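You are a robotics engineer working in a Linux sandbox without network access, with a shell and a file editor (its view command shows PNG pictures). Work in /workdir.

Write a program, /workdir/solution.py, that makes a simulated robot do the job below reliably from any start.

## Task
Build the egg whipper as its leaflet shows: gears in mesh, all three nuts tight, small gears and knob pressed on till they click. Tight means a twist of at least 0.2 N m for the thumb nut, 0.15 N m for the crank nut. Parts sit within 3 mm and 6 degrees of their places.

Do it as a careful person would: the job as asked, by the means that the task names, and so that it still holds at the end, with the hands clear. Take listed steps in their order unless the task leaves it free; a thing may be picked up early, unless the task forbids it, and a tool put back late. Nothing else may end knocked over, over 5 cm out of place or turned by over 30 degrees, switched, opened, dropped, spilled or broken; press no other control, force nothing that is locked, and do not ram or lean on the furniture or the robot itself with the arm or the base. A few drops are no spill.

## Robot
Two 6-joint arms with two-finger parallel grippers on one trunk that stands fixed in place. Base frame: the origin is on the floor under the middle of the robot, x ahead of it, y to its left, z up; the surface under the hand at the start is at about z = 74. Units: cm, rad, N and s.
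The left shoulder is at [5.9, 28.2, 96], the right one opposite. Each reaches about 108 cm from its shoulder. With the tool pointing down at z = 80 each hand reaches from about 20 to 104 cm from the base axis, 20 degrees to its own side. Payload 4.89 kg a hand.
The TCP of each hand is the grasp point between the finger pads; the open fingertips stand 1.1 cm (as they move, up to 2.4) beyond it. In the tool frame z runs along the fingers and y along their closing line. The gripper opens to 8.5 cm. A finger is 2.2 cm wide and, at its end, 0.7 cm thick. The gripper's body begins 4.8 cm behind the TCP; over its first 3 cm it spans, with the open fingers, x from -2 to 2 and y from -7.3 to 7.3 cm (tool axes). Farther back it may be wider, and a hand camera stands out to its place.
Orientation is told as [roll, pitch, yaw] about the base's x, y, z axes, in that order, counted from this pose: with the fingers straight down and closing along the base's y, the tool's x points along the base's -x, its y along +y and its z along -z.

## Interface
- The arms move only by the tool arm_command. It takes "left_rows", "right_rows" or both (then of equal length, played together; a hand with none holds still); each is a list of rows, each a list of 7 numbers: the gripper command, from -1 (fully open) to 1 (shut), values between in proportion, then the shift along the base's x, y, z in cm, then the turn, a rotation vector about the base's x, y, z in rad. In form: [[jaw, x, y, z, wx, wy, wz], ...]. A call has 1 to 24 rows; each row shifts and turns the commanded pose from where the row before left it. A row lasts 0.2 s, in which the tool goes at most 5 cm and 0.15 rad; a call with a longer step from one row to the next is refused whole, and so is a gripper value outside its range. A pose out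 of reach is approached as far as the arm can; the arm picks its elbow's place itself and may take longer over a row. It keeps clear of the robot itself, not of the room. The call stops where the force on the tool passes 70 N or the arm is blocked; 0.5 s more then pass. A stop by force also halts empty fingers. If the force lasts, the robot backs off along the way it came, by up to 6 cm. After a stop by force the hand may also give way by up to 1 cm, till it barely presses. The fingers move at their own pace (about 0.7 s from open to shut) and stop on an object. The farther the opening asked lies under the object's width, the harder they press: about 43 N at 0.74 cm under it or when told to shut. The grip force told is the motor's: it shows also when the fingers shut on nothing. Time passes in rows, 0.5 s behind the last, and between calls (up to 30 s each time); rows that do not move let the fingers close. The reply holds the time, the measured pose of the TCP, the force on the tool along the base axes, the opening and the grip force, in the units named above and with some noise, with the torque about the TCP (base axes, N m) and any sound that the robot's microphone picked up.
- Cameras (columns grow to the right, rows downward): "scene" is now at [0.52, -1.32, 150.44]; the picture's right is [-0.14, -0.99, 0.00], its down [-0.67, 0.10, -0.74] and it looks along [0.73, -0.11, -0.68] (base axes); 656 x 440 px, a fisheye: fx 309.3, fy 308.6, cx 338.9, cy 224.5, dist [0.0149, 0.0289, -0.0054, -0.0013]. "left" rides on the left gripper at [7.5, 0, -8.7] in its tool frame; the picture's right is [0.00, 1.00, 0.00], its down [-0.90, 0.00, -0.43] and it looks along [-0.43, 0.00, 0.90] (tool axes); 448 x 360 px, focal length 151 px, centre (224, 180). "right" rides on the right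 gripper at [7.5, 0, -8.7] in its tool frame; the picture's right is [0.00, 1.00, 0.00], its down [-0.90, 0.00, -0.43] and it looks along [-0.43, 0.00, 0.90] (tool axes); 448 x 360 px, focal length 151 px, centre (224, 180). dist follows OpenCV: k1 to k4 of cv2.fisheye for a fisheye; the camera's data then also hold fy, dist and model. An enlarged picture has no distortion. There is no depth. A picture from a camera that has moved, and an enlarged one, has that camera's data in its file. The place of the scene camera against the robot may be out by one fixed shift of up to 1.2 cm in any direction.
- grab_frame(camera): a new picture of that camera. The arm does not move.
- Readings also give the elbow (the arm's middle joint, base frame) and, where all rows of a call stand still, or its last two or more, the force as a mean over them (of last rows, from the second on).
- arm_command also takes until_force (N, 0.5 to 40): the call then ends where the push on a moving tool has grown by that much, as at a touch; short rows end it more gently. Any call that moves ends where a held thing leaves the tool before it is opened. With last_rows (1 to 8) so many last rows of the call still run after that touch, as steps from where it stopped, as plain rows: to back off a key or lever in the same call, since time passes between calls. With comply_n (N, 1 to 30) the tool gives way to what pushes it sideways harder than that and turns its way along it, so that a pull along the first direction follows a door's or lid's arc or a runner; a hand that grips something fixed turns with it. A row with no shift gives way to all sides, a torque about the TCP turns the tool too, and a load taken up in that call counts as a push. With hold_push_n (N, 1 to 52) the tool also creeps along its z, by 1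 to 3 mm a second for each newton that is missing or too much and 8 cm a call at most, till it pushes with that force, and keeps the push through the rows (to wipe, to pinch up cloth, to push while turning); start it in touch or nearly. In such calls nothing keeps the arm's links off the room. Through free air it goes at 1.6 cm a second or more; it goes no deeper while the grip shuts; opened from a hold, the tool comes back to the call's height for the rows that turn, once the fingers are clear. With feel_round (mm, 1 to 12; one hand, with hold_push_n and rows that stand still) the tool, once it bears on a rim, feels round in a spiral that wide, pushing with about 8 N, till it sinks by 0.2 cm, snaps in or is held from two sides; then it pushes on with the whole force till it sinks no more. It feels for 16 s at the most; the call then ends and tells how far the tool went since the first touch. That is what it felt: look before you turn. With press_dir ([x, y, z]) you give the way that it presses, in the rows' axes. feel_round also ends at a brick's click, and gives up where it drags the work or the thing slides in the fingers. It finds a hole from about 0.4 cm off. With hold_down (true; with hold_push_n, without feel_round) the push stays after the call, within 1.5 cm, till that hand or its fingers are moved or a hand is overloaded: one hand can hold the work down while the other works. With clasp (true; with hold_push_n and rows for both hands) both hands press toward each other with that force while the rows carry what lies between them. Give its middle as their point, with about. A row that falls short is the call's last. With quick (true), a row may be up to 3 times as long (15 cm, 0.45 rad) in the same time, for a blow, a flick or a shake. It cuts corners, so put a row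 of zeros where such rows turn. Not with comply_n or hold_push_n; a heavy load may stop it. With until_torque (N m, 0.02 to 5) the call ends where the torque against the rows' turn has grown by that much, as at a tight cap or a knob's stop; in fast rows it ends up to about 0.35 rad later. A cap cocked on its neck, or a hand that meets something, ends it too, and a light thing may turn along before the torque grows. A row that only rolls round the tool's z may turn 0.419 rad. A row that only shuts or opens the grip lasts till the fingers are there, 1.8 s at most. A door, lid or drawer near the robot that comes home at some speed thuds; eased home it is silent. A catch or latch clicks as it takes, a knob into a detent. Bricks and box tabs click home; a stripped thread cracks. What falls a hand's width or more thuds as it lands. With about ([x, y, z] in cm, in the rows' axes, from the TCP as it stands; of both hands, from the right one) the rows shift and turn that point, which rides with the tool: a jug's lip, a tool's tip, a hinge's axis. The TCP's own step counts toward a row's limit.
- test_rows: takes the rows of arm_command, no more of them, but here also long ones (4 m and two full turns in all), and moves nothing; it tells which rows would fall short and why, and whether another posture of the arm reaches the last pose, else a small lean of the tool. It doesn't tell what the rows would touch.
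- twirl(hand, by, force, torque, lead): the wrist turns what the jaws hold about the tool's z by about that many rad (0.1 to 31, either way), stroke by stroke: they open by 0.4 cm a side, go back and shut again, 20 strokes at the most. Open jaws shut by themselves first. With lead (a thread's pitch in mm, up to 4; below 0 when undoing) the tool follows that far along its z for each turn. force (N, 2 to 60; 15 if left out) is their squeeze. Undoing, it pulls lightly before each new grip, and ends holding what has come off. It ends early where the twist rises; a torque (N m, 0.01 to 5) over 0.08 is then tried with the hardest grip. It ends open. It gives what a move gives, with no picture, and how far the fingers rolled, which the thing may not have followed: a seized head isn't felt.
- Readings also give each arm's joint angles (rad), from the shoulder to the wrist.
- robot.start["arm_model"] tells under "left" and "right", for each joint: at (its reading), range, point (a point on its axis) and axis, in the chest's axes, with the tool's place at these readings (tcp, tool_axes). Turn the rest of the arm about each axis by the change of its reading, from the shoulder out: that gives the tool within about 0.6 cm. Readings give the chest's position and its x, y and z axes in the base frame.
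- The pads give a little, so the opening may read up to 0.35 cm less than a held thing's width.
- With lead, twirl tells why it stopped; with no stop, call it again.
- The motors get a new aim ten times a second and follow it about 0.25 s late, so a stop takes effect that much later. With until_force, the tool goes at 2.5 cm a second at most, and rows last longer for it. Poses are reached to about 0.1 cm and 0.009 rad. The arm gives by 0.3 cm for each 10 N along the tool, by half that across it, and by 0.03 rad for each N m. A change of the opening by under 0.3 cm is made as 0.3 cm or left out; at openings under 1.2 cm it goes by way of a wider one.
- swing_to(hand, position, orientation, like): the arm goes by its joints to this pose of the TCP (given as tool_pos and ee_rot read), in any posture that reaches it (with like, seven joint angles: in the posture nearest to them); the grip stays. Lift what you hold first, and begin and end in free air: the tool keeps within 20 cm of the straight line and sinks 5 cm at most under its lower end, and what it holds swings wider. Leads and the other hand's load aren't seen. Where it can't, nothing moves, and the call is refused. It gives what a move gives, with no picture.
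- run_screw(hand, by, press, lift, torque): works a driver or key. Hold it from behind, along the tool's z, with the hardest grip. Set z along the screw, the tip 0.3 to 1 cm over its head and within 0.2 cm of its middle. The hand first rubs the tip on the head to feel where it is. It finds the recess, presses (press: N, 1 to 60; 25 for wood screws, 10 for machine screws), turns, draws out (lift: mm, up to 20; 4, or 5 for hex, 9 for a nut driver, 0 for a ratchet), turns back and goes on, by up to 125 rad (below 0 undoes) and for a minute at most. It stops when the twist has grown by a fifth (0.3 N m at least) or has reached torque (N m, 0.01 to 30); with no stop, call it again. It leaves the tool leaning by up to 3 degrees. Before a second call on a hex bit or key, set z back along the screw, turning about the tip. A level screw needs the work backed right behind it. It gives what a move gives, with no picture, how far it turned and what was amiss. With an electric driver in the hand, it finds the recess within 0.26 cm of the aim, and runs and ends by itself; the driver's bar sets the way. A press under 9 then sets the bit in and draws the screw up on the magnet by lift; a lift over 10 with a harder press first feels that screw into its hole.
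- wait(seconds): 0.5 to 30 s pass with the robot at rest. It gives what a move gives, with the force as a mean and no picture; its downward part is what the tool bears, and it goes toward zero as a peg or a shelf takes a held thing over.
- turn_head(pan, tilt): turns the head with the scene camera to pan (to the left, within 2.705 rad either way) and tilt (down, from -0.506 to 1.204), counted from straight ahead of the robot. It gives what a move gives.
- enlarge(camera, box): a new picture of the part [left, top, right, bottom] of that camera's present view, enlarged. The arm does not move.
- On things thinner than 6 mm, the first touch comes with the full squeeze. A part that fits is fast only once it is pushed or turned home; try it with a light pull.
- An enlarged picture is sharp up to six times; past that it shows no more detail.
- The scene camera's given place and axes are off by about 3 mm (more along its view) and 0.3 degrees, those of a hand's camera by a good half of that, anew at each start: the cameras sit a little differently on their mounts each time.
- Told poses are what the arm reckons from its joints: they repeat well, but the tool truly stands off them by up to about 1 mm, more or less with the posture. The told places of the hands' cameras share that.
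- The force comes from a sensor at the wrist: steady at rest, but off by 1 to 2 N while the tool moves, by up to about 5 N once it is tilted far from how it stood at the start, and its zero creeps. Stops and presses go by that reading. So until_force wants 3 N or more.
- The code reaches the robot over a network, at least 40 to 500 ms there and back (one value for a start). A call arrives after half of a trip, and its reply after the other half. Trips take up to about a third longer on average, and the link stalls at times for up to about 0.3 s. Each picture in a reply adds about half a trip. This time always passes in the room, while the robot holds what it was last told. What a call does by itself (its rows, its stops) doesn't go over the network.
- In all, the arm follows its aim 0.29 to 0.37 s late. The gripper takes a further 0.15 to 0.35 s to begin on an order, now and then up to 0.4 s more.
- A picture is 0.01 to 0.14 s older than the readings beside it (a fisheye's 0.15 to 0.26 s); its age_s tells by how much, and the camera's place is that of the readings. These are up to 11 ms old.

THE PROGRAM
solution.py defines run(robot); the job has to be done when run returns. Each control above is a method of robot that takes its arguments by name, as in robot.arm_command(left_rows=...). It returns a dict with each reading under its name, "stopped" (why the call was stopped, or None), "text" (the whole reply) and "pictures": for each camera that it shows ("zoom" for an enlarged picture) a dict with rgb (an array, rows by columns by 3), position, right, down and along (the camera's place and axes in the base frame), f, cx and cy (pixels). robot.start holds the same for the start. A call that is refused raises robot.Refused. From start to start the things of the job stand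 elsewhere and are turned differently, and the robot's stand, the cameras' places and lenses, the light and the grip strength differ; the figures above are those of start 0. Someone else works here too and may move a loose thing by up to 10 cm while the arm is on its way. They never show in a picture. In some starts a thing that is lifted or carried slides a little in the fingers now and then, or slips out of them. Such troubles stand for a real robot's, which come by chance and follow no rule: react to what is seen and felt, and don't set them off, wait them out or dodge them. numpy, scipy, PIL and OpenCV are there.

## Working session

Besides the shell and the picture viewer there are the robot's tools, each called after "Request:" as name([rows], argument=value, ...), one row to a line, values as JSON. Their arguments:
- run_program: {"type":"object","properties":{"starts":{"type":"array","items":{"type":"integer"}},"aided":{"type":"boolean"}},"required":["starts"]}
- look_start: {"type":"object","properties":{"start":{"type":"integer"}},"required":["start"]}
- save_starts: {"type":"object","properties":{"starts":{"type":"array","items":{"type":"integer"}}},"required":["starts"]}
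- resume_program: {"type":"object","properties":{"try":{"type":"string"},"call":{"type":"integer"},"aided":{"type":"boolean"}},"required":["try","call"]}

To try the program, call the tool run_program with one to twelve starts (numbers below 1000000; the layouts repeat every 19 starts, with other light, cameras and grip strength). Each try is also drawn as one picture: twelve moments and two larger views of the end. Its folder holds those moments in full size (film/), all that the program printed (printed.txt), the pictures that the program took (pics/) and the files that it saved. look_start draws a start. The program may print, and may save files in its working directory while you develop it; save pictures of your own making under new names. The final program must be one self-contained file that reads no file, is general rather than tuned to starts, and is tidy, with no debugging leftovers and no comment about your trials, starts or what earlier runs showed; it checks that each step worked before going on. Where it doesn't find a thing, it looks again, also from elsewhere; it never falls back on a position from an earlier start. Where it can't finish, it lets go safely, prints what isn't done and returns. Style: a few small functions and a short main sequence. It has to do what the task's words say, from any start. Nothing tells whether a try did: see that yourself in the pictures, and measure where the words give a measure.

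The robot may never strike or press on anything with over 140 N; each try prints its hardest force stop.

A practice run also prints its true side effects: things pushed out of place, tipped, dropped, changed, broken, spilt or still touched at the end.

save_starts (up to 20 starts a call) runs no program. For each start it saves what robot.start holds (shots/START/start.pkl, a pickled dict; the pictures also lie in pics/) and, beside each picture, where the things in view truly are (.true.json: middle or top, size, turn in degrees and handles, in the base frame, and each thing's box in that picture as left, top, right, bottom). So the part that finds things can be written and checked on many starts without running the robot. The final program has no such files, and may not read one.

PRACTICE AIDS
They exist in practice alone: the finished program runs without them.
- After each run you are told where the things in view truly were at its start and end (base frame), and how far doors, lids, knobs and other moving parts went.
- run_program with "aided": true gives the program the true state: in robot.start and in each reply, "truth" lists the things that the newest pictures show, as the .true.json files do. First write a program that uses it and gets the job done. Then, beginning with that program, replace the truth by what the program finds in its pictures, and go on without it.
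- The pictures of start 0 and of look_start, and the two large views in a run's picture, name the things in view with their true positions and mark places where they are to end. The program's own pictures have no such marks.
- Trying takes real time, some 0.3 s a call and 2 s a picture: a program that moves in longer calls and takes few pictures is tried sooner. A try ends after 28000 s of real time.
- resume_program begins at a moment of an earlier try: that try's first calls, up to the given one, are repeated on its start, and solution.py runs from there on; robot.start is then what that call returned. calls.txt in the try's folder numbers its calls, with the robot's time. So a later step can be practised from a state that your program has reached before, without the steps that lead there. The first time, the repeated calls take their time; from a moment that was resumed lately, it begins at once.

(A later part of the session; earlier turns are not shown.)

```bash
cd /workdir; cat src/00_head.py src/10_geometry.py src/20_parts.py
```

```text
"""Build the egg whipper as its leaflet shows.

The parts are found in the head camera's picture. A hand camera then measures each part, first
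where it lies and again in the fingers, and measures the place where it is to go. Every seat,
click and twist is checked before the next step. Lengths are in cm, poses are 4 x 4 matrices.
"""
import itertools
import re
from contextlib import suppress
from dataclasses import dataclass, field, replace
from functools import cached_property

import cv2
import numpy as np
from numpy import array, pi
from numpy.linalg import inv, norm
from scipy.optimize import least_squares
from scipy.spatial.transform import Rotation

TABLE = 74.0
UP = array([0.0, 0.0, 1.0])


class Trouble(Exception):
    """A step did not work."""


class NoWay(Trouble):
    """An arm cannot get to where it is wanted."""
# ---------------------------------------------------------------- geometry

def unit(v):
    return v / (norm(v, axis=-1, keepdims=True) + 1e-9)


def wrap(angle, period=2 * pi):
    return (angle + period / 2) % period - period / 2


def pose(place=(0, 0, 0), turn=(0, 0, 0)):
    """One pose or many, from places and rotation vectors."""
    place, turn = np.broadcast_arrays(array(place, float), array(turn, float))
    out = np.zeros(place.shape[:-1] + (4, 4))
    out[..., :3, :3] = Rotation.from_rotvec(turn.reshape(-1, 3).copy()).as_matrix().reshape(place.shape + (3,))
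    out[..., :3, 3], out[..., 3, 3] = place, 1
    return out


def spin(yaw):
    return pose(turn=np.multiply.outer(yaw, UP))


def shift(x=0, y=0, z=0):
    return pose((x, y, z))


def combined(firsts, seconds):
    """Each of the first poses, followed by each of the second."""
    return (np.reshape(firsts, (-1, 1, 4, 4)) @ seconds).reshape(-1, 4, 4)


def turned(frame, vectors):
    return vectors @ np.swapaxes(frame[..., :3, :3], -1, -2)


def moved(frame, points):
    return turned(frame, points) + frame[..., None, :3, 3]


def turn_of(frame):
    return Rotation.from_matrix(frame[..., :3, :3]).as_rotvec()


def yaw_of(frame):
    return np.arctan2(frame[..., 1, 0] - frame[..., 0, 1], frame[..., 0, 0] + frame[..., 1, 1])


def nudged(frame, change):
    """The pose shifted by change[:3] and turned about its own origin by change[3:]."""
    out = pose(turn=change[..., 3:]) @ frame
    out[..., :3, 3] = frame[:3, 3] + change[..., :3]
    return out


def grid(*axes):
    return np.stack(np.meshgrid(*axes, indexing="ij"), -1).reshape(-1, len(axes))


def block(half_x, half_y, bottom, top, x=0.0, y=0.0, corner=0.0):
    """An upright box with rounded corners."""
    return [x, y, half_x, half_y, corner, bottom, top]


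def drum(radius, bottom, top, x=0.0, y=0.0):
    return block(radius, radius, bottom, top, x, y, radius)


def distance(points, blocks):
    """Signed distance from points to the nearest of the blocks."""
    x, y, half_x, half_y, corner, bottom, top = array(blocks, "f4").T
    points = points.astype("f4")
    dx = abs(points[..., :1] - x) - half_x + corner
    dy = abs(points[..., 1:2] - y) - half_y + corner
    flat = np.hypot(dx.clip(0), dy.clip(0)) + np.maximum(dx, dy).clip(max=0) - corner
    tall = np.maximum(bottom - points[..., 2:], points[..., 2:] - top)
    return (np.hypot(flat.clip(0), tall.clip(0)) + np.maximum(flat, tall).clip(max=0)).min(-1)


# An edge is a row: point (3), direction (3), the side from which it shows (3), and, for the
# outline of a round flank, how far it stands off the point as seen from the camera (1).

def ring(radius, z, x=0.0, y=0.0, side=0, count=36, lid=0):
    angle = np.arange(count) * 2 * pi / count
    out = np.c_[np.cos(angle), np.sin(angle), 0 * angle]
    return np.c_[radius * out + [x, y, z], np.cross(UP, out), side * out + lid * UP, 0 * angle]


def line(start, end, count, side=0):
    start, end = array(start, float), array(end, float)
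    along, share = unit(end - start), (np.arange(count)[:, None] + 0.5) / count
    return np.c_[start + share * (end - start), np.tile([*along, *(side * np.cross(along, UP)), 0], (count, 1))]


def flank(radius, bottom, top_radius, top, x=0.0, y=0.0, count=5):
    axis = line((x, y, bottom), (x, y, top), count)[:, :9]
    radii = np.linspace(radius, top_radius, 2 * count + 1)[1::2]
    return np.r_[np.c_[axis, radii], np.c_[axis, -radii]]


def lathed(*corners):
    """All the edges of a round body, from the radius and height of each corner of its outline."""
    flanks = [flank(*low, *high, count=int(2 + 2 * (high[1] - low[1]))) for low, high in itertools.pairwise(corners) if high[1] > low[1]]
    return np.vstack(flanks + [ring(radius, z, count=int(20 + 10 * radius)) for radius, z in corners])


def frame_edges(half_x, half_y, z, x=0.0, y=0.0, corner=0.0, side=0, counts=(12, 8)):
    """The outline of a rounded rectangle."""
    rows = []
    for quarter in range(4):
        a, b = (half_y, half_x) if quarter % 2 else (half_x, half_y)
        piece = [line((corner - a, -b, z), (a - corner, -b, z), counts[quarter % 2], side)]
        if corner:
            piece.append(ring(corner, z, a - corner, b - corner, side, 16)[1:4])
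        rows.append(placed(shift(x, y) @ spin(quarter * pi / 2), np.vstack(piece)))
    return np.vstack(rows)


def teeth(count, root, tip, z, lid=0):
    tooth = np.r_[line((root, -0.2, z), (tip - 0.3, -0.19, z), 2), line((root, 0.2, z), (tip - 0.3, 0.19, z), 2),
                  line((tip, -0.1, z), (tip, 0.1, z), 1)]
    tooth[:, 8] = lid
    return np.vstack(placed(spin(np.arange(count) * 2 * pi / count), tooth))


def placed(frame, edges):
    stand_off = np.broadcast_to(edges[:, 9:], frame.shape[:-2] + (len(edges), 1))
    return np.concatenate([moved(frame, edges[:, :3]), turned(frame, edges[:, 3:6]),
                           turned(frame, edges[:, 6:9]), stand_off], -1)
# ---------------------------------------------------------------- the parts

ACROSS = (0, pi)
STEEP = (0, -0.3, 0.3, -0.55, 0.55, -0.68, 0.68, -0.85, 0.85, -1.07, 1.07)


@dataclass
class Grip:
    """How the fingers take a thing, in its own frame."""
    point: tuple                 # the middle between the pads
    width: float
    below: float                 # how far the fingertips reach below that point
    yaws: tuple = tuple(np.arange(24) * pi / 12)
    pitches: tuple = (0, -0.2, 0.2, -0.35, 0.35, -0.5, 0.5)
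    lean: float = 0.0            # the slope of the faces that the pads lie on
    asides: tuple = (0.45,)      # how far off the pads' middle line the point may lie, toward their lower edge
    short: float = 0.0           # how far short of its seat it is when the fingertips meet the host
    loose: bool = False          # whether the fingers just pinch it, at any turn and whatever its width there


@dataclass(eq=False)
class Kind:
    """What a sort of thing looks like, in its own frame: z up, the origin in its underside."""
    name: str
    blocks: list                 # its solid body
    edges: list
    spots: dict                  # colour name: points that show this colour
    period: float = 0.0          # the range of turns about z that look different; 0 if round
    rests: list = field(default_factory=lambda: [shift()])
    lean: float = 0.0            # how far it may lean where it lies
    step: float = 0.0            # how finely the table is searched for it; by its size if 0
    grip: Grip = None
    pinch: Grip = None           # for tight places, where its grip does not serve
    midway: np.ndarray = None    # how it is put down on the way from lying head down to standing

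    def __post_init__(self):
        self.edges = np.vstack(self.edges)
        self.spots = {colour: np.vstack(rows)[:, :3] for colour, rows in self.spots.items()}
        self.height = max(b[6] for b in self.blocks)
        self.radius = max(np.hypot(abs(b[0]) + b[2] - b[4], abs(b[1]) + b[3] - b[4]) + b[4] for b in self.blocks)
        self.step = self.step or np.clip(self.radius / 10, 0.3, 2.0)
        self.middle = next(iter(self.spots.values())).mean(0)
        self.span = norm(self.edges[:, :3] - self.middle, axis=1).max()


POSTS = [(-8.2, 0.0), (8.2, 0.0)]
BEATER_HOLES = [(-2.1, -2.0), (2.1, -2.0)]
SHAFT, FUNNEL_HOLE, CRANK_PIN = (-3.55, 3.41), (3.5, 3.0), (5.55, 0.0)

BASE = Kind(
    "base",
    [block(10.5, 7.2, 0, 1.6, corner=3), *(drum(0.8, 1.6, 9.2, *at) for at in POSTS),
     *(drum(0.4, 9.2, 14.4, *at) for at in POSTS)],
    [frame_edges(10.52, 7.22, 1.32, corner=3), ring(6.06, 2.28), ring(5.79, 2.28),
     frame_edges(3, 0.6, 1.38, y=-7.82, counts=(8, 2))[:10],
     *(rows for at in POSTS for rows in (ring(0.3, 14.4, *at, count=20), ring(0.4, 14.3, *at, count=20), ring(0.8, 9.2, *at, count=16),
                                         flank(0.4, 9.6, 0.4, 12.8, *at), flank(0.8, 3, 0.8, 9, *at)))],
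    {"red": [frame_edges(9.7, 6.5, 1.6, corner=3, counts=(3, 1))[::2], ring(3, 1.6, count=4)],
     "orange": [line((-3, -8.0, 1.38), (3, -8.0, 1.38), 4)]}, 2 * pi)
BOWL = Kind(
    "bowl", [drum(5.5, 0, 0.2), *(drum(0.7, 0, 7.5, *at) for at in ring(5.7, 0, count=20)[:, :2])],
    [ring(6.31, 7.66, count=60), ring(6.17, 7.66, count=60), ring(5.43, 0.35, count=30)],
    {"glass": [ring(3.5, 0.3, count=8), ring(6.18, 7.55, count=12)]},
    grip=Grip((0, 6.0, 6.6), 0.3, 1.0, pitches=(0,), lean=-0.09))
DECK = Kind(
    "deck",
    [block(9.7, 6.6, 0, 0.5, corner=3), block(3, 0.27, 0.5, 2.5, y=-6.13), drum(0.45, 0.5, 2.1, *SHAFT)],
    [frame_edges(9.7, 6.6, 0.5, corner=3), ring(0.85, 0.5, *FUNNEL_HOLE, count=20),
     frame_edges(3, 0.27, 2.5, y=-6.13, counts=(6, 1)), *(ring(0.455, 0.5, *at, count=16) for at in POSTS),
     *(ring(1.54, 0.5, *at, count=24) for at in BEATER_HOLES)],
    {"white": [frame_edges(8.9, 5.2, 0.5, corner=2, counts=(3, 2))[::2], ring(0.8, 0.5, y=2, count=2)],
     "orange": [line((-3, -6.13, 2.3), (3, -6.13, 2.3), 3)]}, 2 * pi,
    [shift(z=0.7)], lean=0.1, grip=Grip((0, -6.13, 1.7), 0.54, 0.9, ACROSS, (0,)))
BRIDGE = Kind(
    "bridge", [block(9.7, 2.87, 0, 0.8, y=1.865, corner=1.2)],
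    [frame_edges(9.7, 2.87, 0.8, y=1.865, corner=1.2, counts=(16, 5)), ring(0.925, 0.8, *SHAFT, count=24),
     ring(0.85, 0.8, *FUNNEL_HOLE, count=24), *(ring(0.5, 0.8, *at, count=20) for at in POSTS)],
    {"slate": [frame_edges(9.0, 2.2, 0.8, y=1.865, counts=(5, 1))]}, 2 * pi, [shift(z=1.0)], lean=0.05,
    grip=Grip((0, 1.865, 0.5), 5.74, 1.0, ACROSS, (0,)))
BEATER = Kind(
    "beater", [drum(1.2, 0, 5.9), drum(1.48, 5.9, 6.5), drum(1.78, 6.5, 7.3), drum(0.39, 7.3, 8.5)],
    [ring(1.78, 7.3, count=48), ring(1.78, 6.5, side=1), ring(0.29, 8.55, count=12), flank(0.39, 7.4, 0.39, 8.3, count=3)],
    {"ivory": [ring(1.2, 7.3, count=8)]}, rests=[shift(), shift(z=0.8)],
    grip=Grip((0, 0, 7.0), 3.56, 1.3, short=0.75))
SMALL_GEAR = Kind(
    "small gear", [drum(2.3, 0, 0.5), drum(1.62, 0, 1.0), drum(0.87, 1.0, 1.6)],
    [ring(0.87, 1.6), ring(0.42, 1.6, count=24), teeth(12, 1.75, 2.38, 0.6)],
    {"blue": [ring(1.3, 1.0, count=8)]}, pi / 6, grip=Grip((0, 0, 1.4), 1.74, 0.3, pitches=(0, -0.2, 0.2, -0.3, 0.3)))
LARGE_GEAR = Kind(
    "large gear", [drum(3.7, 0, 0.8), drum(3.03, 0, 1.6), drum(1.1, 1.6, 2.2), drum(0.8, 2.2, 7.0),
                   drum(0.5, 7.0, 7.9), drum(0.3, 7.9, 9.07)],
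    [ring(3.02, 1.7, count=40), ring(0.7, 7.04, count=20), flank(0.8, 2.5, 0.8, 6.8, count=8),
     ring(0.2, 9.08, count=24), ring(0.3, 8.98, side=-1, lid=0.2, count=24), flank(0.3, 8.1, 0.3, 8.9, count=3),
     teeth(20, 3.15, 3.78, 1.0, lid=1)],
    {"orange": [ring(2.2, 1.6, count=10)]}, pi / 10, grip=Grip((0, 0, 5.8), 1.6, 1.2))
SQUARE_END = np.vstack([frame_edges(0.45, 0.45, z, side=side, counts=(6, 6)) for z, side in ((7.04, 1), (7.8, 0))])
SLEEVE = Kind(
    "sleeve", [drum(0.88, 0, 2.7)],
    [ring(0.88, 2.7), ring(0.45, 2.7, count=24), flank(0.9, 0.2, 0.9, 2.5), ring(0.88, 0, side=1, count=20)],
    {"grey": [ring(0.66, 2.7, count=4), line((0, 0, 0.2), (0, 0, 1.6), 3)]}, grip=Grip((0, 0, 2.1), 1.8, 0.8))
THUMB_NUT = Kind(
    "thumb nut", [drum(1.37, 0.45, 1.5), drum(0.9, 0, 0.45)],
    [ring(1.36, 1.5), ring(0.42, 1.5, count=24), ring(1.37, 0.48, side=1, count=24)],
    {"brass": [ring(0.9, 1.5, count=6)], "dark": [ring(0.1, 1.4, count=2)]}, grip=Grip((0, 0, 1.0), 2.76, 0.6))
CRANK = Kind(
    "crank", [block(3.72, 0.98, 0, 1.0, x=2.72), drum(0.4, 1.0, 2.45, *CRANK_PIN)],
    [frame_edges(3.72, 0.98, 1.0, x=2.72, counts=(12, 5)), frame_edges(0.49, 0.49, 1.0, counts=(5, 5)),
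     ring(0.27, 2.45, *CRANK_PIN, count=16), flank(0.4, 1.1, 0.4, 2.3, *CRANK_PIN, count=3)],
    {"silver": [line((0.8, 0, 1), (5, 0, 1), 5)]}, 2 * pi, grip=Grip((2.4, 0, 0.7), 1.96, 0.5, ACROSS))
CRANK_NUT = Kind(
    "crank nut", [drum(1.21, 0.44, 1.16), drum(0.8, 0, 1.56)],
    [ring(1.21, 1.16, side=-1), ring(1.22, 0.44, side=1), flank(1.22, 0.5, 1.22, 1.1, count=2), ring(0.8, 1.56, count=16)],
    {"black": [ring(0.7, 1.2, count=6)]}, grip=Grip((0, 0, 0.85), 2.44, 0.6))
KNOB = Kind(
    "knob", [drum(1.14, 0, 3.0), drum(0.7, 3.0, 3.25)],
    [flank(1.15, 0.1, 1.15, 1.45), flank(1.16, 1.6, 1.3, 2.36, count=4), flank(1.3, 2.4, 1.15, 2.98, count=4),
     flank(1.1, 3.03, 0.62, 3.28, count=3), ring(1.15, 0, side=1, count=28), ring(1.15, 0, lid=-1, count=20),
     ring(1.15, 1.55, side=1, count=16), ring(1.3, 2.38, side=-1, lid=0.2, count=24), ring(1.14, 3.0, side=1, count=16),
     ring(1.14, 3.0, lid=1, count=12), ring(0.42, 0, lid=-1, count=12)],
    {"brown": [line((0, 0, 0.2), (0, 0, 3.2), 5)]}, rests=[pose((-1.7, 0, 1.15), (0, pi / 2 - 0.06, 0)), shift()], step=0.4,
    grip=Grip((0, 0, 2.3), 2.6, 1.9, pitches=STEEP))
FUNNEL = Kind(
    "funnel", [drum(0.7, 0, 4.4), drum(1.6, 4.9, 5.5), drum(2.68, 5.6, 6.68)],
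    [ring(2.7, 6.68, count=48), ring(2.43, 6.68, count=48), ring(2.66, 5.6, side=1), flank(0.7, 0.1, 0.7, 3.0)],
    {"green": [ring(1.7, 6.3, count=8)]}, rests=[shift(), shift(z=2.8)], grip=Grip((0, 0, 6.2), 5.4, 1.1))
STRAINER = Kind(
    "strainer", [drum(2.69, 0.9, 1.83), drum(2.2, 0, 0.9)],
    [ring(2.71, 1.83, count=48), ring(2.43, 1.83, count=48), ring(2.68, 0.89, side=1)],
    {"yellow": [ring(2.57, 1.8, count=8), ring(0.6, 1.0, count=3)]}, grip=Grip((0, 0, 1.5), 5.4, 1.25, short=0.65))

LEAFLET = Kind(
    "leaflet", [block(7.9 - 0.6 * step, 21, 0, 2.2 * step + 1.3, x=7.7 + 0.6 * step) for step in range(12)],
    [line((0, -21, 0.2), (0, 21, 0.2), 16), line((14.5, -21, 26.5), (14.5, 21, 26.5), 16),
     *(line((0, y, 0.2), (14.5, y, 26.5), 12) for y in (-21, 21))],
    {"paper": [*(line((1, y, 2), (14, y, 25.6), 4) for y in (-19.5, 0, 19.5)), line((0.5, -20, 1), (0.5, 20, 1), 6)],
     "wood": [line((-1.2, -20, 0), (-1.2, 20, 0), 8)]}, pi / 3)
RACK = Kind(
    "rack", [block(10.0, 2.5, 6.3, 7.3), *(block(0.6, 2.2, 0, 6.3, x) for x in (-9, 9)), *(block(0.8, 4.1, 0, 0.9, x) for x in (-9, 9))],
    [frame_edges(9.7, 2.5, 7.3, counts=(8, 4)), *(ring(radius, 7.3, x, count=10) for radius, x in ((1.68, -6), (1.68, 0), (1.02, 6))),
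     *(frame_edges(0.8, 4.1, 0.6, x, counts=(1, 3)) for x in (-9, 9)),
     *(line((x, y, 1), (x, y, 4.5), 3) for x in (-9.35, -8.6, 8.6, 9.35) for y in (-2.2, 2.2))],
    {"shade": [grid((-9, 9), (-1.5, 0, 1.5), (1.5, 3))], "wood": [frame_edges(9.2, 2.1, 7.3, counts=(3, 1))]},
    pi / 3, [spin(-pi / 2), spin(pi / 2)], step=0.6)
EGGS = list(itertools.product((-5.9, 0, 5.9), (-2.93, 2.93)))
EGG_TRAY = Kind(
    "egg tray", [block(9.6, 6.4, 0, 2.6), block(8.2, 5.2, 2.6, 7.0, corner=2.2)],
    [rows for at in EGGS for rows in (flank(1.8, 3.4, 2.2, 4.4, *at, count=2), flank(2.2, 4.4, 1.8, 5.8, *at, count=2),
                                      ring(2.0, 5.3, *at, side=-1, count=10))],
    {"paper": [ring(1.2, 5.0, *at, count=3) for at in EGGS]}, pi)

WOOD = (0.32, -0.44)             # the hue of the table in a warm light
TINT_NOISE = array([0.15, 0.06, 0.06], "f4")
# Lowest and highest brightness, red over green and blue over green: logarithms, taken against the table.
COLOURS = {
    "red": [(-0.7, 0.2, 0.1), (0.1, 0.8, 0.3)], "orange": [(-0.6, 0.12, -0.55), (0.15, 0.5, 0.03)],
    "yellow": [(-0.9, -0.2, -1.1), (0.4, 0.15, -0.25)], "green": [(-1.2, -0.75, -0.35), (-0.3, -0.42, -0.05)],
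    "blue": [(-0.9, -0.7, 0.48), (0.0, -0.33, 0.8)], "brown": [(-0.9, 0.04, -0.3), (-0.15, 0.22, -0.04)],
    "white": [(0.2, -0.25, 0.18), (0.7, -0.14, 0.3)], "silver": [(-0.2, -0.25, 0.2), (0.7, -0.13, 0.34)],
    "grey": [(-0.7, -0.25, 0.19), (0.2, -0.12, 0.32)], "slate": [(-0.85, -0.24, 0.2), (-0.3, -0.13, 0.33)],
    "black": [(-1.7, -0.24, 0.2), (-0.5, -0.13, 0.33)], "glass": [(-0.1, -0.22, 0.1), (0.5, -0.08, 0.28)],
    "ivory": [(-0.3, -0.25, 0.16), (0.7, -0.12, 0.3)],
    "rust": [(-0.8, 0.25, -0.9), (0.15, 0.55, -0.1)], "bare": [(-0.15, -0.04, -0.05), (0.2, 0.04, 0.06)],
    "brass": [(-0.9, -0.22, -1.1), (0.6, 0.15, 0.15)], "dark": [(-3.0, -0.4, -1.2), (-0.6, 0.5, 0.4)],
    "shade": [(-1.0, 0.12, -0.33), (-0.35, 0.25, -0.13)],
    "paper": [(-0.6, -0.22, 0.15), (0.5, -0.08, 0.3)], "wood": [(-0.8, -0.05, -0.1), (0.3, 0.1, 0.08)]}

PLATES = [BRIDGE, DECK, BASE]


def resting(edges, point, turn):
    """The pose in which a body with these edges lies on the table, turned so and with the point over the origin."""
    frame = turn @ pose(-array(point))
    return shift(z=-moved(frame, edges[:, :3])[:, 2].min()) @ frame


def tumbled(kind, edges, radius, z, *tilts, midway=None, **details):
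    """A round kind as it looks from all sides, also resting at these tilts, and gripped where it has this radius."""
    def leaning(tilt):
        return resting(np.vstack(edges), (0, 0, z), pose(turn=(0, tilt, 0)))

    details.setdefault("spots", {next(iter(kind.spots)): ring(0.6 * radius, z, count=8)})
    return replace(kind, edges=edges, rests=kind.rests + [leaning(tilt) for tilt in tilts], midway=leaning(midway or tilts[0]),
                   grip=Grip((0, 0, z), 2 * radius, 1.3, tuple(np.arange(12) * pi / 6), STEEP, asides=(0.45, -0.45)), **details)


def pinched(kind):
    """The kind with a grip that only serves to take it out of a tight place."""
    grip = kind.pinch or Grip(kind.grip.point, min(kind.grip.width + 2.4, 7.0), 0.6, pitches=STEEP)
    return replace(kind, grip=replace(grip, loose=True))


def tumbled_crank():
    """The crank as it looks from all sides; it is turned over by its ends."""
    edges = np.r_[CRANK.edges, placed(shift(z=-1), CRANK.edges[CRANK.edges[:, 2] == 1])]
    turns = [*pose(turn=(0, pi / 2, 0)) @ spin([pi / 2, -pi / 2]), pose(turn=(0, pi + 0.226, 0))]
    rests = [resting(edges, (2.72, 0, 0.5), turn) for turn in turns]
    return replace(CRANK, edges=edges, spots={"silver": line((0.8, 0, 0.5), (5, 0, 0.5), 5)},
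                   rests=CRANK.rests + rests, midway=rests[0],
                   grip=Grip((2.72, 0, 0.5), 7.44, 1.3, (pi / 2, -pi / 2), STEEP, asides=(0.45, -0.45)))


WHISK = [(0.45, 0.05), (1.05, 0.65), (1.27, 1.75), (0.95, 2.9), (0.24, 3.9), (0.22, 5.2)]
# What a part is looked for as, once it has been dropped.
TUMBLED = {kind.name: kind for kind in (
    replace(DECK, lean=0.2), replace(BRIDGE, lean=0.2), tumbled_crank(),
    tumbled(BEATER, [lathed((1.25, 5.3), (1.48, 5.85), (1.48, 6.5), (1.78, 6.5), (1.78, 7.3), (0.39, 7.3), (0.39, 8.4)),
                     *(flank(*low, *high, count=8) for low, high in itertools.pairwise(WHISK))], 1.78, 6.9, 1.483,
            spots={"ivory": np.r_[ring(1.1, 6.9, count=4), ring(0.9, 5.8, count=4), line((0, 0, 4), (0, 0, 8.2), 4)],
                   "wood": grid([0], (-1.1, 1.1), (4.0, 4.6))},
            blocks=[drum(0.2, 0, 5.3), drum(0.9, 0.7, 2.8), drum(1.25, 5.3, 5.9), *BEATER.blocks[1:]]),
    tumbled(SMALL_GEAR, [lathed((0.45, 0), (1.62, 0), (1.62, 1.0), (0.87, 1.0), (0.87, 1.6), (0.42, 1.6)),
                         teeth(12, 1.75, 2.38, 0.25)], 2.36, 0.25, 1.25, pi),
    tumbled(LARGE_GEAR, [LARGE_GEAR.edges, lathed((0.52, 0), (1.7, 0), (1.7, 0.8)), lathed((1.1, 1.7), (1.1, 2.3))],
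            0.8, 5.9, 2.02, midway=0.42, spots={"rust": ring(2.2, 1.2, count=10)},
            pinch=Grip((0, 2.9, 1.2), 2.0, 0.9, pitches=(0, -0.3, 0.3), lean=-pi / 2),
            blocks=[drum(1.7, 0, 0.8), drum(3.6, 0.8, 1.0), drum(3.03, 0.8, 1.6), *LARGE_GEAR.blocks[2:]]),
    tumbled(SLEEVE, [lathed((0.45, 0), (0.88, 0), (0.88, 2.7), (0.45, 2.7))], 0.9, 1.35, pi / 2),
    tumbled(THUMB_NUT, [lathed((0.5, 0), (0.78, 0), (0.78, 0.45), (1.35, 0.45), (1.36, 1.5), (0.42, 1.5))], 1.38, 0.9, pi / 2, pi),
    tumbled(CRANK_NUT, [lathed((0.38, 0), (0.7, 0), (0.7, 0.44), (1.21, 0.44), (1.21, 1.16), (0.8, 1.56))], 1.22, 0.8, pi / 2, pi),
    tumbled(FUNNEL, [lathed((0.45, 0.1), (0.7, 0.5), (0.72, 4.25), (2.68, 5.55), (2.7, 6.68), (2.43, 6.68))], 2.7, 6.15, pi / 2, 1.2, pi),
    tumbled(STRAINER, [lathed((1.5, 0), (2.38, 0.89), (2.68, 0.89), (2.71, 1.83), (2.43, 1.83))], 2.7, 1.3, pi / 2, pi))}

SEARCH_ORDER = [RACK, BEATER, BEATER, BASE, DECK, BRIDGE, LARGE_GEAR, SMALL_GEAR, SMALL_GEAR, FUNNEL, BOWL, LEAFLET, EGG_TRAY,
                STRAINER, CRANK, THUMB_NUT, THUMB_NUT, SLEEVE, SLEEVE, CRANK_NUT, KNOB]
UPRIGHT = {kind.name: kind for kind in SEARCH_ORDER}
LEAST_SCORE = {LARGE_GEAR: 0.2, BEATER: 0.65, CRANK: 0.5, THUMB_NUT: 0.6, SLEEVE: 0.5, CRANK_NUT: 0.55}
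```

```bash
cd /workdir; cat src/30_vision.py src/40_arm.py
```

```text
# ---------------------------------------------------------------- vision

class View:
    """A pinhole picture with its camera; for a hand's camera also the tool's pose and the camera's true seat."""

    def __init__(self, picture, tool=shift(), mount=shift(), gripper=()):
        self.rgb = cv2.GaussianBlur(picture["rgb"].astype("f4"), (0, 0), 0.8)
        self.tool, self.gripper = tool, [(gripper, tool)] if gripper else []
        correction = tool @ mount @ inv(tool)
        self.eye = moved(correction, array([picture["position"]]))[0].astype("f4")
        self.axes = unit(turned(correction, array([picture["right"], picture["down"], picture["along"]]))).astype("f4")
        self.focal, self.centre = float(picture["f"]), array([picture["cx"], picture["cy"]], "f4") - 0.5
        self.open = np.ones(self.rgb.shape[:2], "f4")
        self.cache = {}

    def project(self, points):
        seen = (points - self.eye) @ self.axes.T
        return self.centre + self.focal * seen[..., :2] / seen[..., 2:].clip(0.5)

    def shows(self, pixels):
        return (pixels > 3).all(-1) & (pixels < array(self.rgb.shape[1::-1]) - 4).all(-1)

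    def scale(self, point):
        """Pixels to the centimetre at this point."""
        return self.focal / max((point - self.eye) @ self.axes[2], 1.0)

    def outline(self, edges):
        """Where edges lie in the picture, their normals there, and whether they face the camera."""
        back = unit(self.eye - edges[..., :3])
        aside = np.cross(edges[..., 3:6], back)
        points = edges[..., :3] + edges[..., 9:] * unit(aside)
        pixels = self.project(points)
        along = unit(self.project(points + 0.02 * edges[..., 3:6]) - pixels)
        faces = ((edges[..., 6:9] * back).sum(-1) >= 0) & (norm(aside, axis=-1) > 0.2)
        return pixels, along[..., ::-1] * array([-1, 1], "f4"), faces & self.shows(pixels)

    @cached_property
    def tints(self):
        return against_table(self)

    def likeness(self, colour):
        """How like this colour each pixel is, from 0 to 1."""
        if colour not in self.cache:
            channels = zip(np.moveaxis(self.tints, 2, 0), *COLOURS[colour], TINT_NOISE)
            off = sum(((values - values.clip(low, high)) / noise) ** 2 for values, low, high, noise in channels)
            self.cache[colour] = np.exp(-0.5 * off) * self.open
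        return self.cache[colour]

    def thumbnail(self):
        return cv2.resize(self.tints, (580, 390), interpolation=cv2.INTER_AREA)

    def changed_since(self, before):
        """Where the picture differs from an earlier thumbnail of the same view, with a wide margin."""
        change = cv2.GaussianBlur(self.thumbnail() - before, (0, 0), 1)
        mask = cv2.dilate((norm(change / TINT_NOISE, axis=2) > 2.5).astype("f4"), np.ones((24, 24)))
        return cv2.resize(mask, self.open.shape[::-1])

    def limit(self, mask):
        """Look only where the mask is 1."""
        self.open[:] = mask
        self.cache = {key: value for key, value in self.cache.items() if key not in COLOURS}

    def cover(self, blocks, frame):
        """Rule out the part of the picture where a known body shows."""
        for x, y, half_x, half_y, corner, bottom, top in blocks:
            rims = [frame_edges(half_x + 0.4, half_y + 0.4, z, x, y, corner + 0.4)[:, :3] for z in (bottom, top)]
            hull = cv2.convexHull(self.project(moved(frame, np.vstack(rims))).clip(-9999, 9999).astype("i4"))
            self.limit(cv2.fillConvexPoly(self.open, hull, 0))

    def grain(self, blur):
        """How strong an edge is at each pixel, and its direction as a doubled angle."""
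        blur = 2.0 ** round(np.log2(max(blur, 1)))
        if "grain" not in self.cache:
            grain, strength = np.zeros(self.open.shape + (2,), "f4"), (0.3 * self.rgb.mean(2) + 12) ** 2
            for channel in np.moveaxis(self.rgb, 2, 0):
                dx, dy = cv2.Sobel(channel, -1, 1, 0), cv2.Sobel(channel, -1, 0, 1)
                grain[..., 0] += dx * dx - dy * dy
                grain[..., 1] += 2 * dx * dy
                strength += dx * dx + dy * dy
            self.cache["grain"] = grain / strength[..., None]
        if blur not in self.cache:
            self.cache[blur] = cv2.GaussianBlur(self.cache["grain"], (0, 0), blur) * float(np.hypot(1, blur / 2))
        return self.cache[blur]


def sample(image, pixels):
    flat = pixels.reshape(-1, 2).astype("f4")
    padded = np.r_[flat, np.zeros((-len(flat) % 1024, 2), "f4")].reshape(-1, 1024, 2)
    values = cv2.remap(image, padded, None, cv2.INTER_LINEAR)
    return values.reshape(-1, *image.shape[2:])[:len(flat)].reshape(pixels.shape[:-1] + image.shape[2:])


def mosaic(pictures, focal=1200.0):
    """One evenly exposed picture from overlapping enlargements of the same view."""
    corners = array([(array([[0, 0], p["rgb"].shape[1::-1]]) - [p["cx"], p["cy"]]) * focal / p["f"] for p in pictures])
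    low = corners.min((0, 1))
    size = (corners.max((0, 1)) - low).astype(int)
    canvas = np.zeros((size[1], size[0], 3), "f4")
    for picture, corner in zip(pictures, corners):
        zoom = focal / picture["f"]
        left, top = corner[0] - low + (zoom - 1) / 2
        solid = np.dstack([picture["rgb"] + 1.0, np.ones(picture["rgb"].shape[:2])]).astype("f4")
        layer = cv2.warpAffine(solid, array([[zoom, 0, left], [0, zoom, top]]), tuple(size))
        new, old = layer[..., 3] > 0.999, canvas[..., 0] > 0
        gain = np.median(canvas[new & old] / layer[new & old, :3], 0) if (new & old).any() else 1
        canvas[new & ~old] = gain * layer[new & ~old, :3]
    return dict(pictures[0], rgb=canvas, f=focal, cx=-low[0], cy=-low[1])


def tint(rgb):
    light = np.log(rgb + 8)
    return np.stack([light.mean(-1), light[..., 0] - light[..., 1], light[..., 2] - light[..., 1]], -1)


def against_table(view):
    """Each pixel's tint less that of the bare table around it."""
    tints = tint(view.rgb)
    small = cv2.resize(tints, None, fx=1 / 8, fy=1 / 8, interpolation=cv2.INTER_AREA)
    hues = thinned(small.reshape(-1, 3), 500)[:, 1:]
    votes = (norm(hues[:, None] - hues, axis=2) < 0.06).sum(1) * np.exp(-norm(hues - WOOD, axis=1) / 0.12)
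    table = np.median(small[norm(small[..., 1:] - hues[votes.argmax()], axis=2) < 0.11], 0)
    bare = ((abs(small - table) < (0.7, 0.1, 0.12)).all(2) * 1.0)[..., None]
    blur = 0.4 * view.focal / (view.eye[2] - TABLE)
    near = cv2.GaussianBlur(np.dstack([bare * small, bare]), (0, 0), blur)
    ground = (near[..., :3] + 0.01 * table) / (near[..., 3:] + 0.01)
    return tints - cv2.resize(ground.astype("f4"), tints.shape[1::-1])


def colour_score(view, kind, frame, places):
    """How well the picture's colours bear out the pose when it is shifted by each of the places."""
    def shown(colour, points):
        return sample(view.likeness(colour), view.project((points + places[..., None, :]).astype("f4")))

    (colour, spots), *others = kind.spots.items()
    around = moved(frame, kind.middle[None]) + ring(kind.span + 2.0, 0, count=8)[:, :3]
    score = shown(colour, moved(frame, spots)).mean(-1)
    if colour not in ("wood", "brass"):
        score = score * (1.3 - shown(colour, around).mean(-1)).clip(max=1)
    if colour == "brown":
        score = score * (0.5 + 0.5 * shown("bare", around * [1, 1, 0] + TABLE * UP).mean(-1))
    for colour, spots in others:
        score = score * (0.5 + 0.5 * shown(colour, moved(frame, spots)).mean(-1))
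    return score


def agreement(grain, normal):
    return grain[..., 0] * (normal[..., 0] ** 2 - normal[..., 1] ** 2) + grain[..., 1] * 2 * normal.prod(-1)


def edge_score(view, edges, poses, step):
    """How well the picture's edges bear out each of the poses, if these lie about a step apart."""
    if len(poses) > 2000:
        return np.concatenate([edge_score(view, edges, some, step) for some in np.array_split(poses, 2)])
    pixels, normal, shown = view.outline(placed(poses.astype("f4"), edges.astype("f4")))
    agree = agreement(sample(view.grain(0.5 * step * view.scale(poses[0, :3, 3])), pixels), normal)
    return (agree * shown * sample(view.open, pixels)).sum(-1) / np.maximum(shown.sum(-1), 0.5 * len(edges))


def thinned(rows, count):
    return rows[np.unique(np.linspace(0, len(rows) - 1, count).astype(int))]


def climb(rate, spread, size, draws=120, finest=0.06):
    """The best-rated small change of a pose, with its rating; spread says how far to look in each of six ways."""
    dice, change = np.random.default_rng(0), np.zeros(6)
    while True:
        step = max(spread[:3].max(), 0.6 * size * spread[3:].max()) / 2
        changes = change + np.r_[np.zeros((1, 6)), dice.uniform(-1, 1, (draws, 6)) * spread]
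        rates = rate(changes, step)
        change, spread = changes[rates.argmax()], 0.6 * spread
        if step < finest:
            return rates.max(), change


def table_extent(view):
    """The lowest and highest x and y of the wooden top that the arms can work on."""
    xs, ys = np.arange(27, 130, 0.5), np.arange(-58, 70, 0.5)
    wood = sample(view.likeness("wood"), view.project(grid(xs, ys, [TABLE]))).reshape(len(xs), -1) > 0.5
    far = xs[np.argmax((wood[:, ys < 44].mean(1) < 0.2) & (xs > 98) | (xs == xs[-1]))]
    return array([[xs[0], ys[0]], [far, ys[wood[xs < far].mean(0) > 0.65].max()]])


def distinct(rated, count, apart):
    """The best of the rated poses, leaving out those that nearly repeat a better one."""
    rates, poses = array([rate for rate, _ in rated]), array([frame for _, frame in rated])
    kept = []
    while len(kept) < count and (rates > 0).any():
        best = rates.argmax()
        kept.append(rated[best])
        rates[(norm(poses[:, :3, 3] - poses[best, :3, 3], axis=1) < apart)
              & (norm(poses[:, :3, :3] - poses[best, :3, :3], axis=(1, 2)) < 1.0)] = 0
    return kept


def candidates(view, kind, area, count=6, rests=None):
    """Where on the table things of this kind seem to lie: (score, pose), the likeliest first."""
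    step, size = kind.step, kind.span
    places = grid(*(np.arange(low, high, step) for low, high in area.T), [TABLE])
    places = places[view.shows(view.project(places + kind.middle * UP))]
    seeds = []
    for rest in rests or kind.rests:
        period = kind.period if abs(rest[2, 2]) > 0.7 else 2 * pi
        yaws = np.arange(-period / 2, period / 2, 1.5 * step / size) if period else [0.0]
        for frame in spin(yaws) @ rest:
            colours = colour_score(view, kind, frame, places)
            best = np.argsort(-colours)[:max(2500, 40000 // len(yaws))]
            best = best[colours[best] > 0.3]
            if len(best):
                poses = pose(places[best]) @ frame
                rates = colours[best] * (0.15 + edge_score(view, thinned(kind.edges, 48), poses, step))
                seeds += [(rates[i], poses[i]) for i in np.argsort(-rates)[:400]]
    edges = thinned(kind.edges, 100)

    def improved(frame, spread, *effort):
        def rate(changes, step):
            poses = nudged(frame, changes)
            return colour_score(view, kind, poses, np.zeros(3)) * (0.15 + edge_score(view, edges, poses, step))

        score, change = climb(rate, spread, size, *effort)
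        return score, nudged(frame, change)

    spread = array([step, step, 8 * kind.lean, kind.lean, kind.lean, step / size])
    seeds = [improved(frame, spread, 24, step / 4) for _, frame in distinct(seeds, 6 * count, 2.5 * step)]
    return distinct([improved(frame, spread / 2) for _, frame in distinct(seeds, count, 2.5 * step)], count, 2.5 * step)


def in_sight(eyes, points, bodies):
    """Whether the points can be seen from the eyes past the bodies, which are (blocks, pose) pairs."""
    back = eyes[..., None, :] - points
    starts, free = points + 0.25 * unit(back), np.ones(back.shape[:-1], bool)
    for blocks, frame in bodies:
        start, way = moved(inv(frame), starts), turned(inv(frame), 0.9 * back) + 1e-9
        for one in blocks:
            enter, leave = np.sort((array(one[5:]) - start[..., 2:]) / way[..., 2:]).clip(0, 1).T
            nearest = (((one[:2] - start[..., :2]) * way[..., :2]).sum(-1) / (way[..., :2] ** 2).sum(-1)).T
            shares = [enter + part * (leave - enter) for part in (0.15, 0.5, 0.85)] + [nearest.clip(enter, leave)]
            inside = distance(start + array([share.T for share in shares])[..., None] * way, [one]).min(0)
            free &= inside > -0.02
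    return free


def nearest_edges(view, pixels, normal, window):
    """For each pixel, how far along its normal the likeliest edge lies, and that edge's strength."""
    offsets = np.arange(-2 * window - 1.5, 2 * window + 1.6, 0.5)
    across = pixels[:, None] + offsets[:, None] * normal[:, None]
    profile = sum(sample(view.rgb, across + k * normal[:, None, ::-1] * [1, -1]) for k in (-1.2, 0, 1.2)) / 3
    slope, offsets = norm(profile[:, 2:] - profile[:, :-2], axis=2), offsets[2:-2]
    before, peak, after = slope[:, :-2], slope[:, 1:-1], slope[:, 2:]
    merit = ((peak >= before) & (peak > after) & (peak > 2.5)) * np.sqrt(peak) * np.exp(-0.5 * (offsets / window) ** 2)
    best = np.arange(len(pixels)), merit.argmax(1)
    between = 0.25 * (before - after)[best] / np.minimum(before - 2 * peak + after, -1e-6)[best]
    return offsets[best[1]] + between.clip(-0.5, 0.5), peak[best] * (merit[best] > 0)


def fit(views, edges, where, x, spread, window=0.08):
    """Fit the numbers x so that edges[i] at the pose where(x, views[i]) lie on the edges in that view."""
    spread = np.maximum(spread, 1e-5)
    for shrink in (1, 0.7, 0.5, 0.4, 0.3, 0.3):
        slopes, gaps, weights, widths = [], [], [], []
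        for view, rows in zip(views, edges):
            frames = array([where(x + change, view) for change in np.r_[[0 * x], 1e-3 * np.eye(len(x))]])
            pixels, normal, shown = view.outline(placed(frames, rows))
            pixels, normal = pixels[:, shown[0]], normal[0, shown[0]]
            if len(normal):
                width = max(1.5, shrink * window * view.scale(moved(frames[0], rows[shown[0], :3]).mean(0)))
                gap, strength = nearest_edges(view, pixels[0], normal, width)
                slopes += list(((pixels[1:] - pixels[0]) * normal).sum(-1).T / 1e-3)
                gaps, weights, widths = [*gaps, *gap], [*weights, *(strength / 12).clip(max=1)], widths + [width] * len(gap)
        if len(gaps) < 12:
            break
        slopes, gaps, weights, widths, step = array(slopes), array(gaps), array(weights), array(widths), 0 * x
        for _ in range(6):
            trust = 0.3 * weights / (1 + ((gaps - slopes @ step) / (0.5 * widths)) ** 2) ** 2 * 1.5 / widths
            step = np.linalg.solve(slopes.T @ (slopes * trust[:, None]) + np.diag(spread ** -2),
                                   slopes.T @ (trust * gaps) - x / spread ** 2)
        x = x + step
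    return x


def borne_out(view, edges, frame):
    """The share of the edges that the picture shows where the pose puts them; they have to run in all directions."""
    pixels, normal, shown = view.outline(placed(frame, edges))
    if not shown.any():
        return 0.0
    width = max(1.5, 0.06 * view.scale(moved(frame, edges[shown, :3]).mean(0)))
    pixels, normal = pixels[shown], normal[shown]
    gap, strength = nearest_edges(view, pixels, normal, width)
    runs_along = agreement(sample(view.grain(1), pixels + gap[:, None] * normal), normal) > 0.03
    found = (abs(gap) < width) & (strength > 0) & runs_along
    facing = (normal @ ring(1, 0, count=12)[:6, :2].T) ** 4
    return min(found.sum() / max(shown.sum(), 12), 0.25 + ((found @ facing + 0.5) / (facing.sum(0) + 0.5)).min())


def visible(view, edges, frame, bodies):
    """Those of a thing's edges that neither the bodies nor the gripper hide in this view."""
    rows = placed(frame, edges)
    points = rows[:, :3] + 1.1 * rows[:, 9:] * unit(np.cross(rows[:, 3:6], view.eye - rows[:, :3]))
    return edges[in_sight(view.eye, points, bodies + view.gripper)]


def refine(views, kind, frame, spread, bodies, search=None, axes=shift(), above=-1.0):
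    """A thing's exact pose, and how well the least favourable view bears it out.

    The given pose is trusted to the spread, which counts along and about the axes. The thing's
    edges above the given height are looked for as far off as the search.
    """
    def at(x):
        return nudged(frame, turned(axes, x.reshape(-1, 3)).reshape(x.shape))

    def seen(there):
        return [visible(view, kind.edges[kind.edges[:, 2] > above], there, bodies + [(kind.blocks, there)]) for view in views]

    def rate(xs, step):
        return sum(edge_score(view, thinned(some, 150), at(xs), step) for view, some in zip(views, rows) if len(some))

    rows, spread = seen(frame), array(spread, float)
    if not any(len(some) for some in rows):
        return frame, 0.0
    _, x = climb(rate, spread if search is None else array(search, float), kind.span, 200, 0.03)
    rows = seen(at(x))
    x = fit(views, rows, lambda x, view: at(x), x, spread)
    return at(x), min(borne_out(view, some, at(x)) for view, some in zip(views, rows))
# ---------------------------------------------------------------- the arms

DOWN = pose(turn=(0, pi, 0))
CAMERA = array([7.5, 0.0, -8.66])
CAMERA_SEAT = pose(CAMERA, (0, -0.4447, 0)) @ spin(pi / 2)
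WIDE_OPEN = 8.5


def fingertip(opening):
    """How far the fingertips stand beyond the TCP."""
    return np.interp(opening, [0, 1.2, 2.5, 4.2, 6.4, 8.5], [2.39, 2.43, 2.40, 2.22, 1.78, 1.08])


def finger_blocks(opening):
    """The palm, and each finger with its links."""
    tip, half = fingertip(opening), opening / 2
    links = min(4.0, 7.3 - half) / 2
    return [block(1.9, 3.0, -9, -5.0)] + [one for side in (-1, 1) for one in (
        block(1.1, 0.42, tip - 3.7, tip, y=side * (half + 0.42)),
        block(1.6, 1.1, tip - 5.8, tip - 3.4, y=side * (half + 1.4)),
        block(2.0, links, tip - 8.0, tip - 5.6, y=side * (half + links)))]


def balls(blocks):
    """Balls that fill the blocks: rows of x, y, z, radius."""
    rows = []
    for x, y, half_x, half_y, corner, bottom, top in blocks:
        halves = array([half_x, half_y, (top - bottom) / 2])
        radius = min(halves.min(), 4.0) if corner == 0 else min(max(halves.min(), corner / 3), 4.0)
        inner = (halves - radius).clip(0)
        centres = grid(*(np.linspace(-h, h, int(np.ceil(1.3 * h / max(radius, 0.5))) + 1) for h in inner))
        rows.append(np.c_[centres + [x, y, (top + bottom) / 2], np.full(len(centres), radius)])
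    return np.vstack(rows)


def gripper_balls(opening):
    return balls(finger_blocks(opening) + [
        block(2.0, 6.0 + 0.16 * opening, -10, -5.6), drum(3.9, -26, -8),
        block(3.0, 1.4, -11.5, -8.0, x=6.3), block(1.6, 2.0, -12, -8.2, x=-4.1)])


class Arm:
    """One arm with its gripper and camera."""

    def __init__(self, robot, side):
        self.robot, self.side, self.sign = robot, side, 1 if side == "left" else -1
        self.shoulder = array([6.0, 42.0 * self.sign, 96.0])
        self.rest = shift(38, 53 * self.sign, 112) @ DOWN
        self.mount, self.jaw = shift(), -1.0
        self.load, self.hold = None, None    # the thing in the fingers, and its pose in the tool's frame
        self.source = None                   # where that thing was taken from
        self.drift = shift()                 # from the pose in the readings to the steadier one in the pictures
        self.sounds = []
        self.read(robot.start)
        self.aim = self.tool

    def read(self, reply):
        turn = Rotation.from_euler("xyz", reply[self.side + "_ee_rot"]).as_rotvec()
        self.tool = self.drift @ pose(reply[self.side + "_tool_pos"], turn) @ DOWN
        self.opening, self.force = reply[self.side + "_opening"], array(reply[self.side + "_contact_force"])
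        self.moment = array(reply[self.side + "_moment"])
        self.sounds.append(reply.get("heard"))
        return reply

    def wrist(self, tools):
        """The wrist's middle, the axis across the arm's plane, and the axis of the fifth joint."""
        middle = tools[..., :3, 3] - 24.2 * tools[..., :3, 2]
        out = (middle - self.shoulder)[..., :2]
        swing = np.arctan2(out[..., 1], out[..., 0]) + self.sign * np.arcsin(13.6 / norm(out, axis=-1).clip(14))
        across = spin(swing)[..., :3, 1]
        return middle, across, np.cross(tools[..., :3, 2], across)

    def roll(self, tools):
        """The last joint's angle."""
        fifth = self.wrist(tools)[2]
        return np.arctan2((tools[..., :3, 1] * fifth).sum(-1), -(tools[..., :3, 0] * fifth).sum(-1))

    def unrolled(self, tool):
        """The pose, turned about its own z until the last joint stands in the middle of its range."""
        return tool @ spin(-self.roll(tool))

    def reaches(self, tools, slack=0.0):
        """Whether the arm can take the poses; with a slack of 1 the limits are stretched as far as they go."""
        middle, across, fifth = self.wrist(tools)
        stretch = norm(middle - 10 * unit(fifth) + 13.6 * self.sign * across - self.shoulder, axis=-1)
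        off_trunk = middle[..., 0] - 22.5 + (self.sign * middle[..., 1]).clip(-28, 18) / 3
        margins = [2 * (80.7 - stretch), stretch - 18.5, off_trunk, 20 * (norm(fifth, axis=-1) - 0.4), 12 * (2.9 - abs(self.roll(tools)))]
        return np.min(margins, 0) > -slack

    def body(self, tools, opening):
        """Balls that stand for the gripper and the wrist: their centres and their radii."""
        hand = gripper_balls(opening)
        middle, across, fifth = self.wrist(tools)
        joints = [middle - back * unit(fifth) + aside * self.sign * across
                  for back, aside in ((-2, 0), (4, 0), (10, 0), (10, 7), (10, 14))]
        return np.concatenate([moved(tools, hand[:, :3]), np.stack(joints, -2)], -2), np.r_[hand[:, 3], [5.0] * 5]

    def between(self, start, end, step=4.0):
        """Poses that lead to the end pose on a straight line, the last joint keeping within its range."""
        rolls = self.roll(array([start, end]))
        count = int(1 + norm((end - start)[:3, 3]) / step)
        while True:
            share = np.arange(count + 1) / count
            poses = start + share[:, None, None] * (end - start)
            z = poses[:, :3, 2] = unit(poses[:, :3, 2])
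            back, roll = -unit(self.wrist(poses)[2]), (rolls[0] + share * (rolls[1] - rolls[0]))[:, None]
            poses[:, :3, 0] = np.cos(roll) * back + np.sin(roll) * np.cross(z, back)
            poses[:, :3, 1] = np.cross(z, poses[:, :3, 0])
            sharpest = norm(turn_of(poses[1:] @ inv(poses[:-1])), axis=1).max() / 0.14
            if sharpest < 1 or count > 200:
                return poses[1:]
            count = int(count * min(sharpest, 3)) + 1

    def follow(self, poses, **options):
        """Play the poses, one a row. Returns the reply; only a stop that the options ask for is no trouble."""
        for first in range(0, len(poses), 24):
            path = np.r_[[self.aim], poses[first:first + 24]]
            rows = np.c_[np.full(len(path) - 1, self.jaw), np.diff(path[:, :3, 3], axis=0), turn_of(path[1:] @ inv(path[:-1]))]
            reply = self.read(self.robot.arm_command(**{self.side + "_rows": rows.tolist()}, **options))
            self.aim = self.tool if reply["stopped"] or "hold_push_n" in options or "comply_n" in options else path[-1]
            if reply["stopped"]:
                if not options:
                    raise Trouble(f"the {self.side} arm stopped: {reply['stopped']}")
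                break
        if "out of reach" in reply["text"] and norm(self.aim - self.tool) > 0.4:
            self.aim = self.tool
            raise NoWay(f"the {self.side} arm falls short")
        return reply

    def slide(self, way, step=2.0, **options):
        count = int(1 + norm(way) / step)
        return self.follow(pose(np.outer(np.arange(1, count + 1) / count, way)) @ self.aim, **options)

    def move(self, goal, step=4.0, **options):
        return self.follow(self.between(self.aim, goal, step), **options)

    def lift(self, height, step=2.0, **options):
        return self.slide(height * UP, step, **options)

    def open_to(self, opening):
        self.jaw = float(np.clip(1 - 2 * opening / WIDE_OPEN, -1, 1))
        return self.follow([self.aim])

    def twirl(self, angle, **options):
        reply = self.read(self.robot.twirl(hand=self.side, by=float(angle), **options))
        self.aim, self.jaw = self.tool, 1 - 2 * self.opening / WIDE_OPEN
        return reply

    def holds(self):
        """Whether the fingers stand as far apart as their load is wide."""
        if not self.load:
            return False
        grip = self.load.kind.grip
        return self.opening > 0.25 if grip.loose else abs(self.opening - grip.width + 0.1) < 0.45 and self.opening > 0.3 * grip.width

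    def overreach(self):
        """How much farther down its load the fingertips reach than they are meant to."""
        grip, tips = self.load.kind.grip, grid((-1.1, 1.1), [0], [fingertip(self.opening)])
        return grip.point[2] - grip.below - moved(inv(self.hold), tips)[:, 2].min()

    def short(self):
        """How far short of its seat the load is when the fingertips meet the host."""
        return max(self.load.kind.grip.short + self.overreach(), 0) if self.load.kind.grip.short else 0

    def look(self, point, radius):
        """An enlarged picture of what lies within the radius of the point."""
        seen = moved(inv(self.tool @ CAMERA_SEAT), point[None])[0]
        middle = (array([224, 180]) + 151.3 * seen[:2] / max(seen[2], 1)).clip(20, [428, 340])
        half = max(30, 160 * radius / max(seen[2], 1)) * array([1.24, 1])
        box = np.r_[middle - half, middle + half].clip(0, [448, 360, 448, 360])
        picture = self.robot.enlarge(camera=self.side, box=[int(edge) for edge in box])["pictures"]["zoom"]
        axes = Rotation.from_matrix(np.c_[picture["right"], picture["down"], picture["along"]])
        tool = pose(picture["position"], axes.as_rotvec()) @ inv(CAMERA_SEAT)
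        self.drift = pose((tool - self.tool)[:3, 3]) @ self.drift
        self.aim = self.tool = tool
        return View(picture, tool, self.mount, finger_blocks(self.opening))
```

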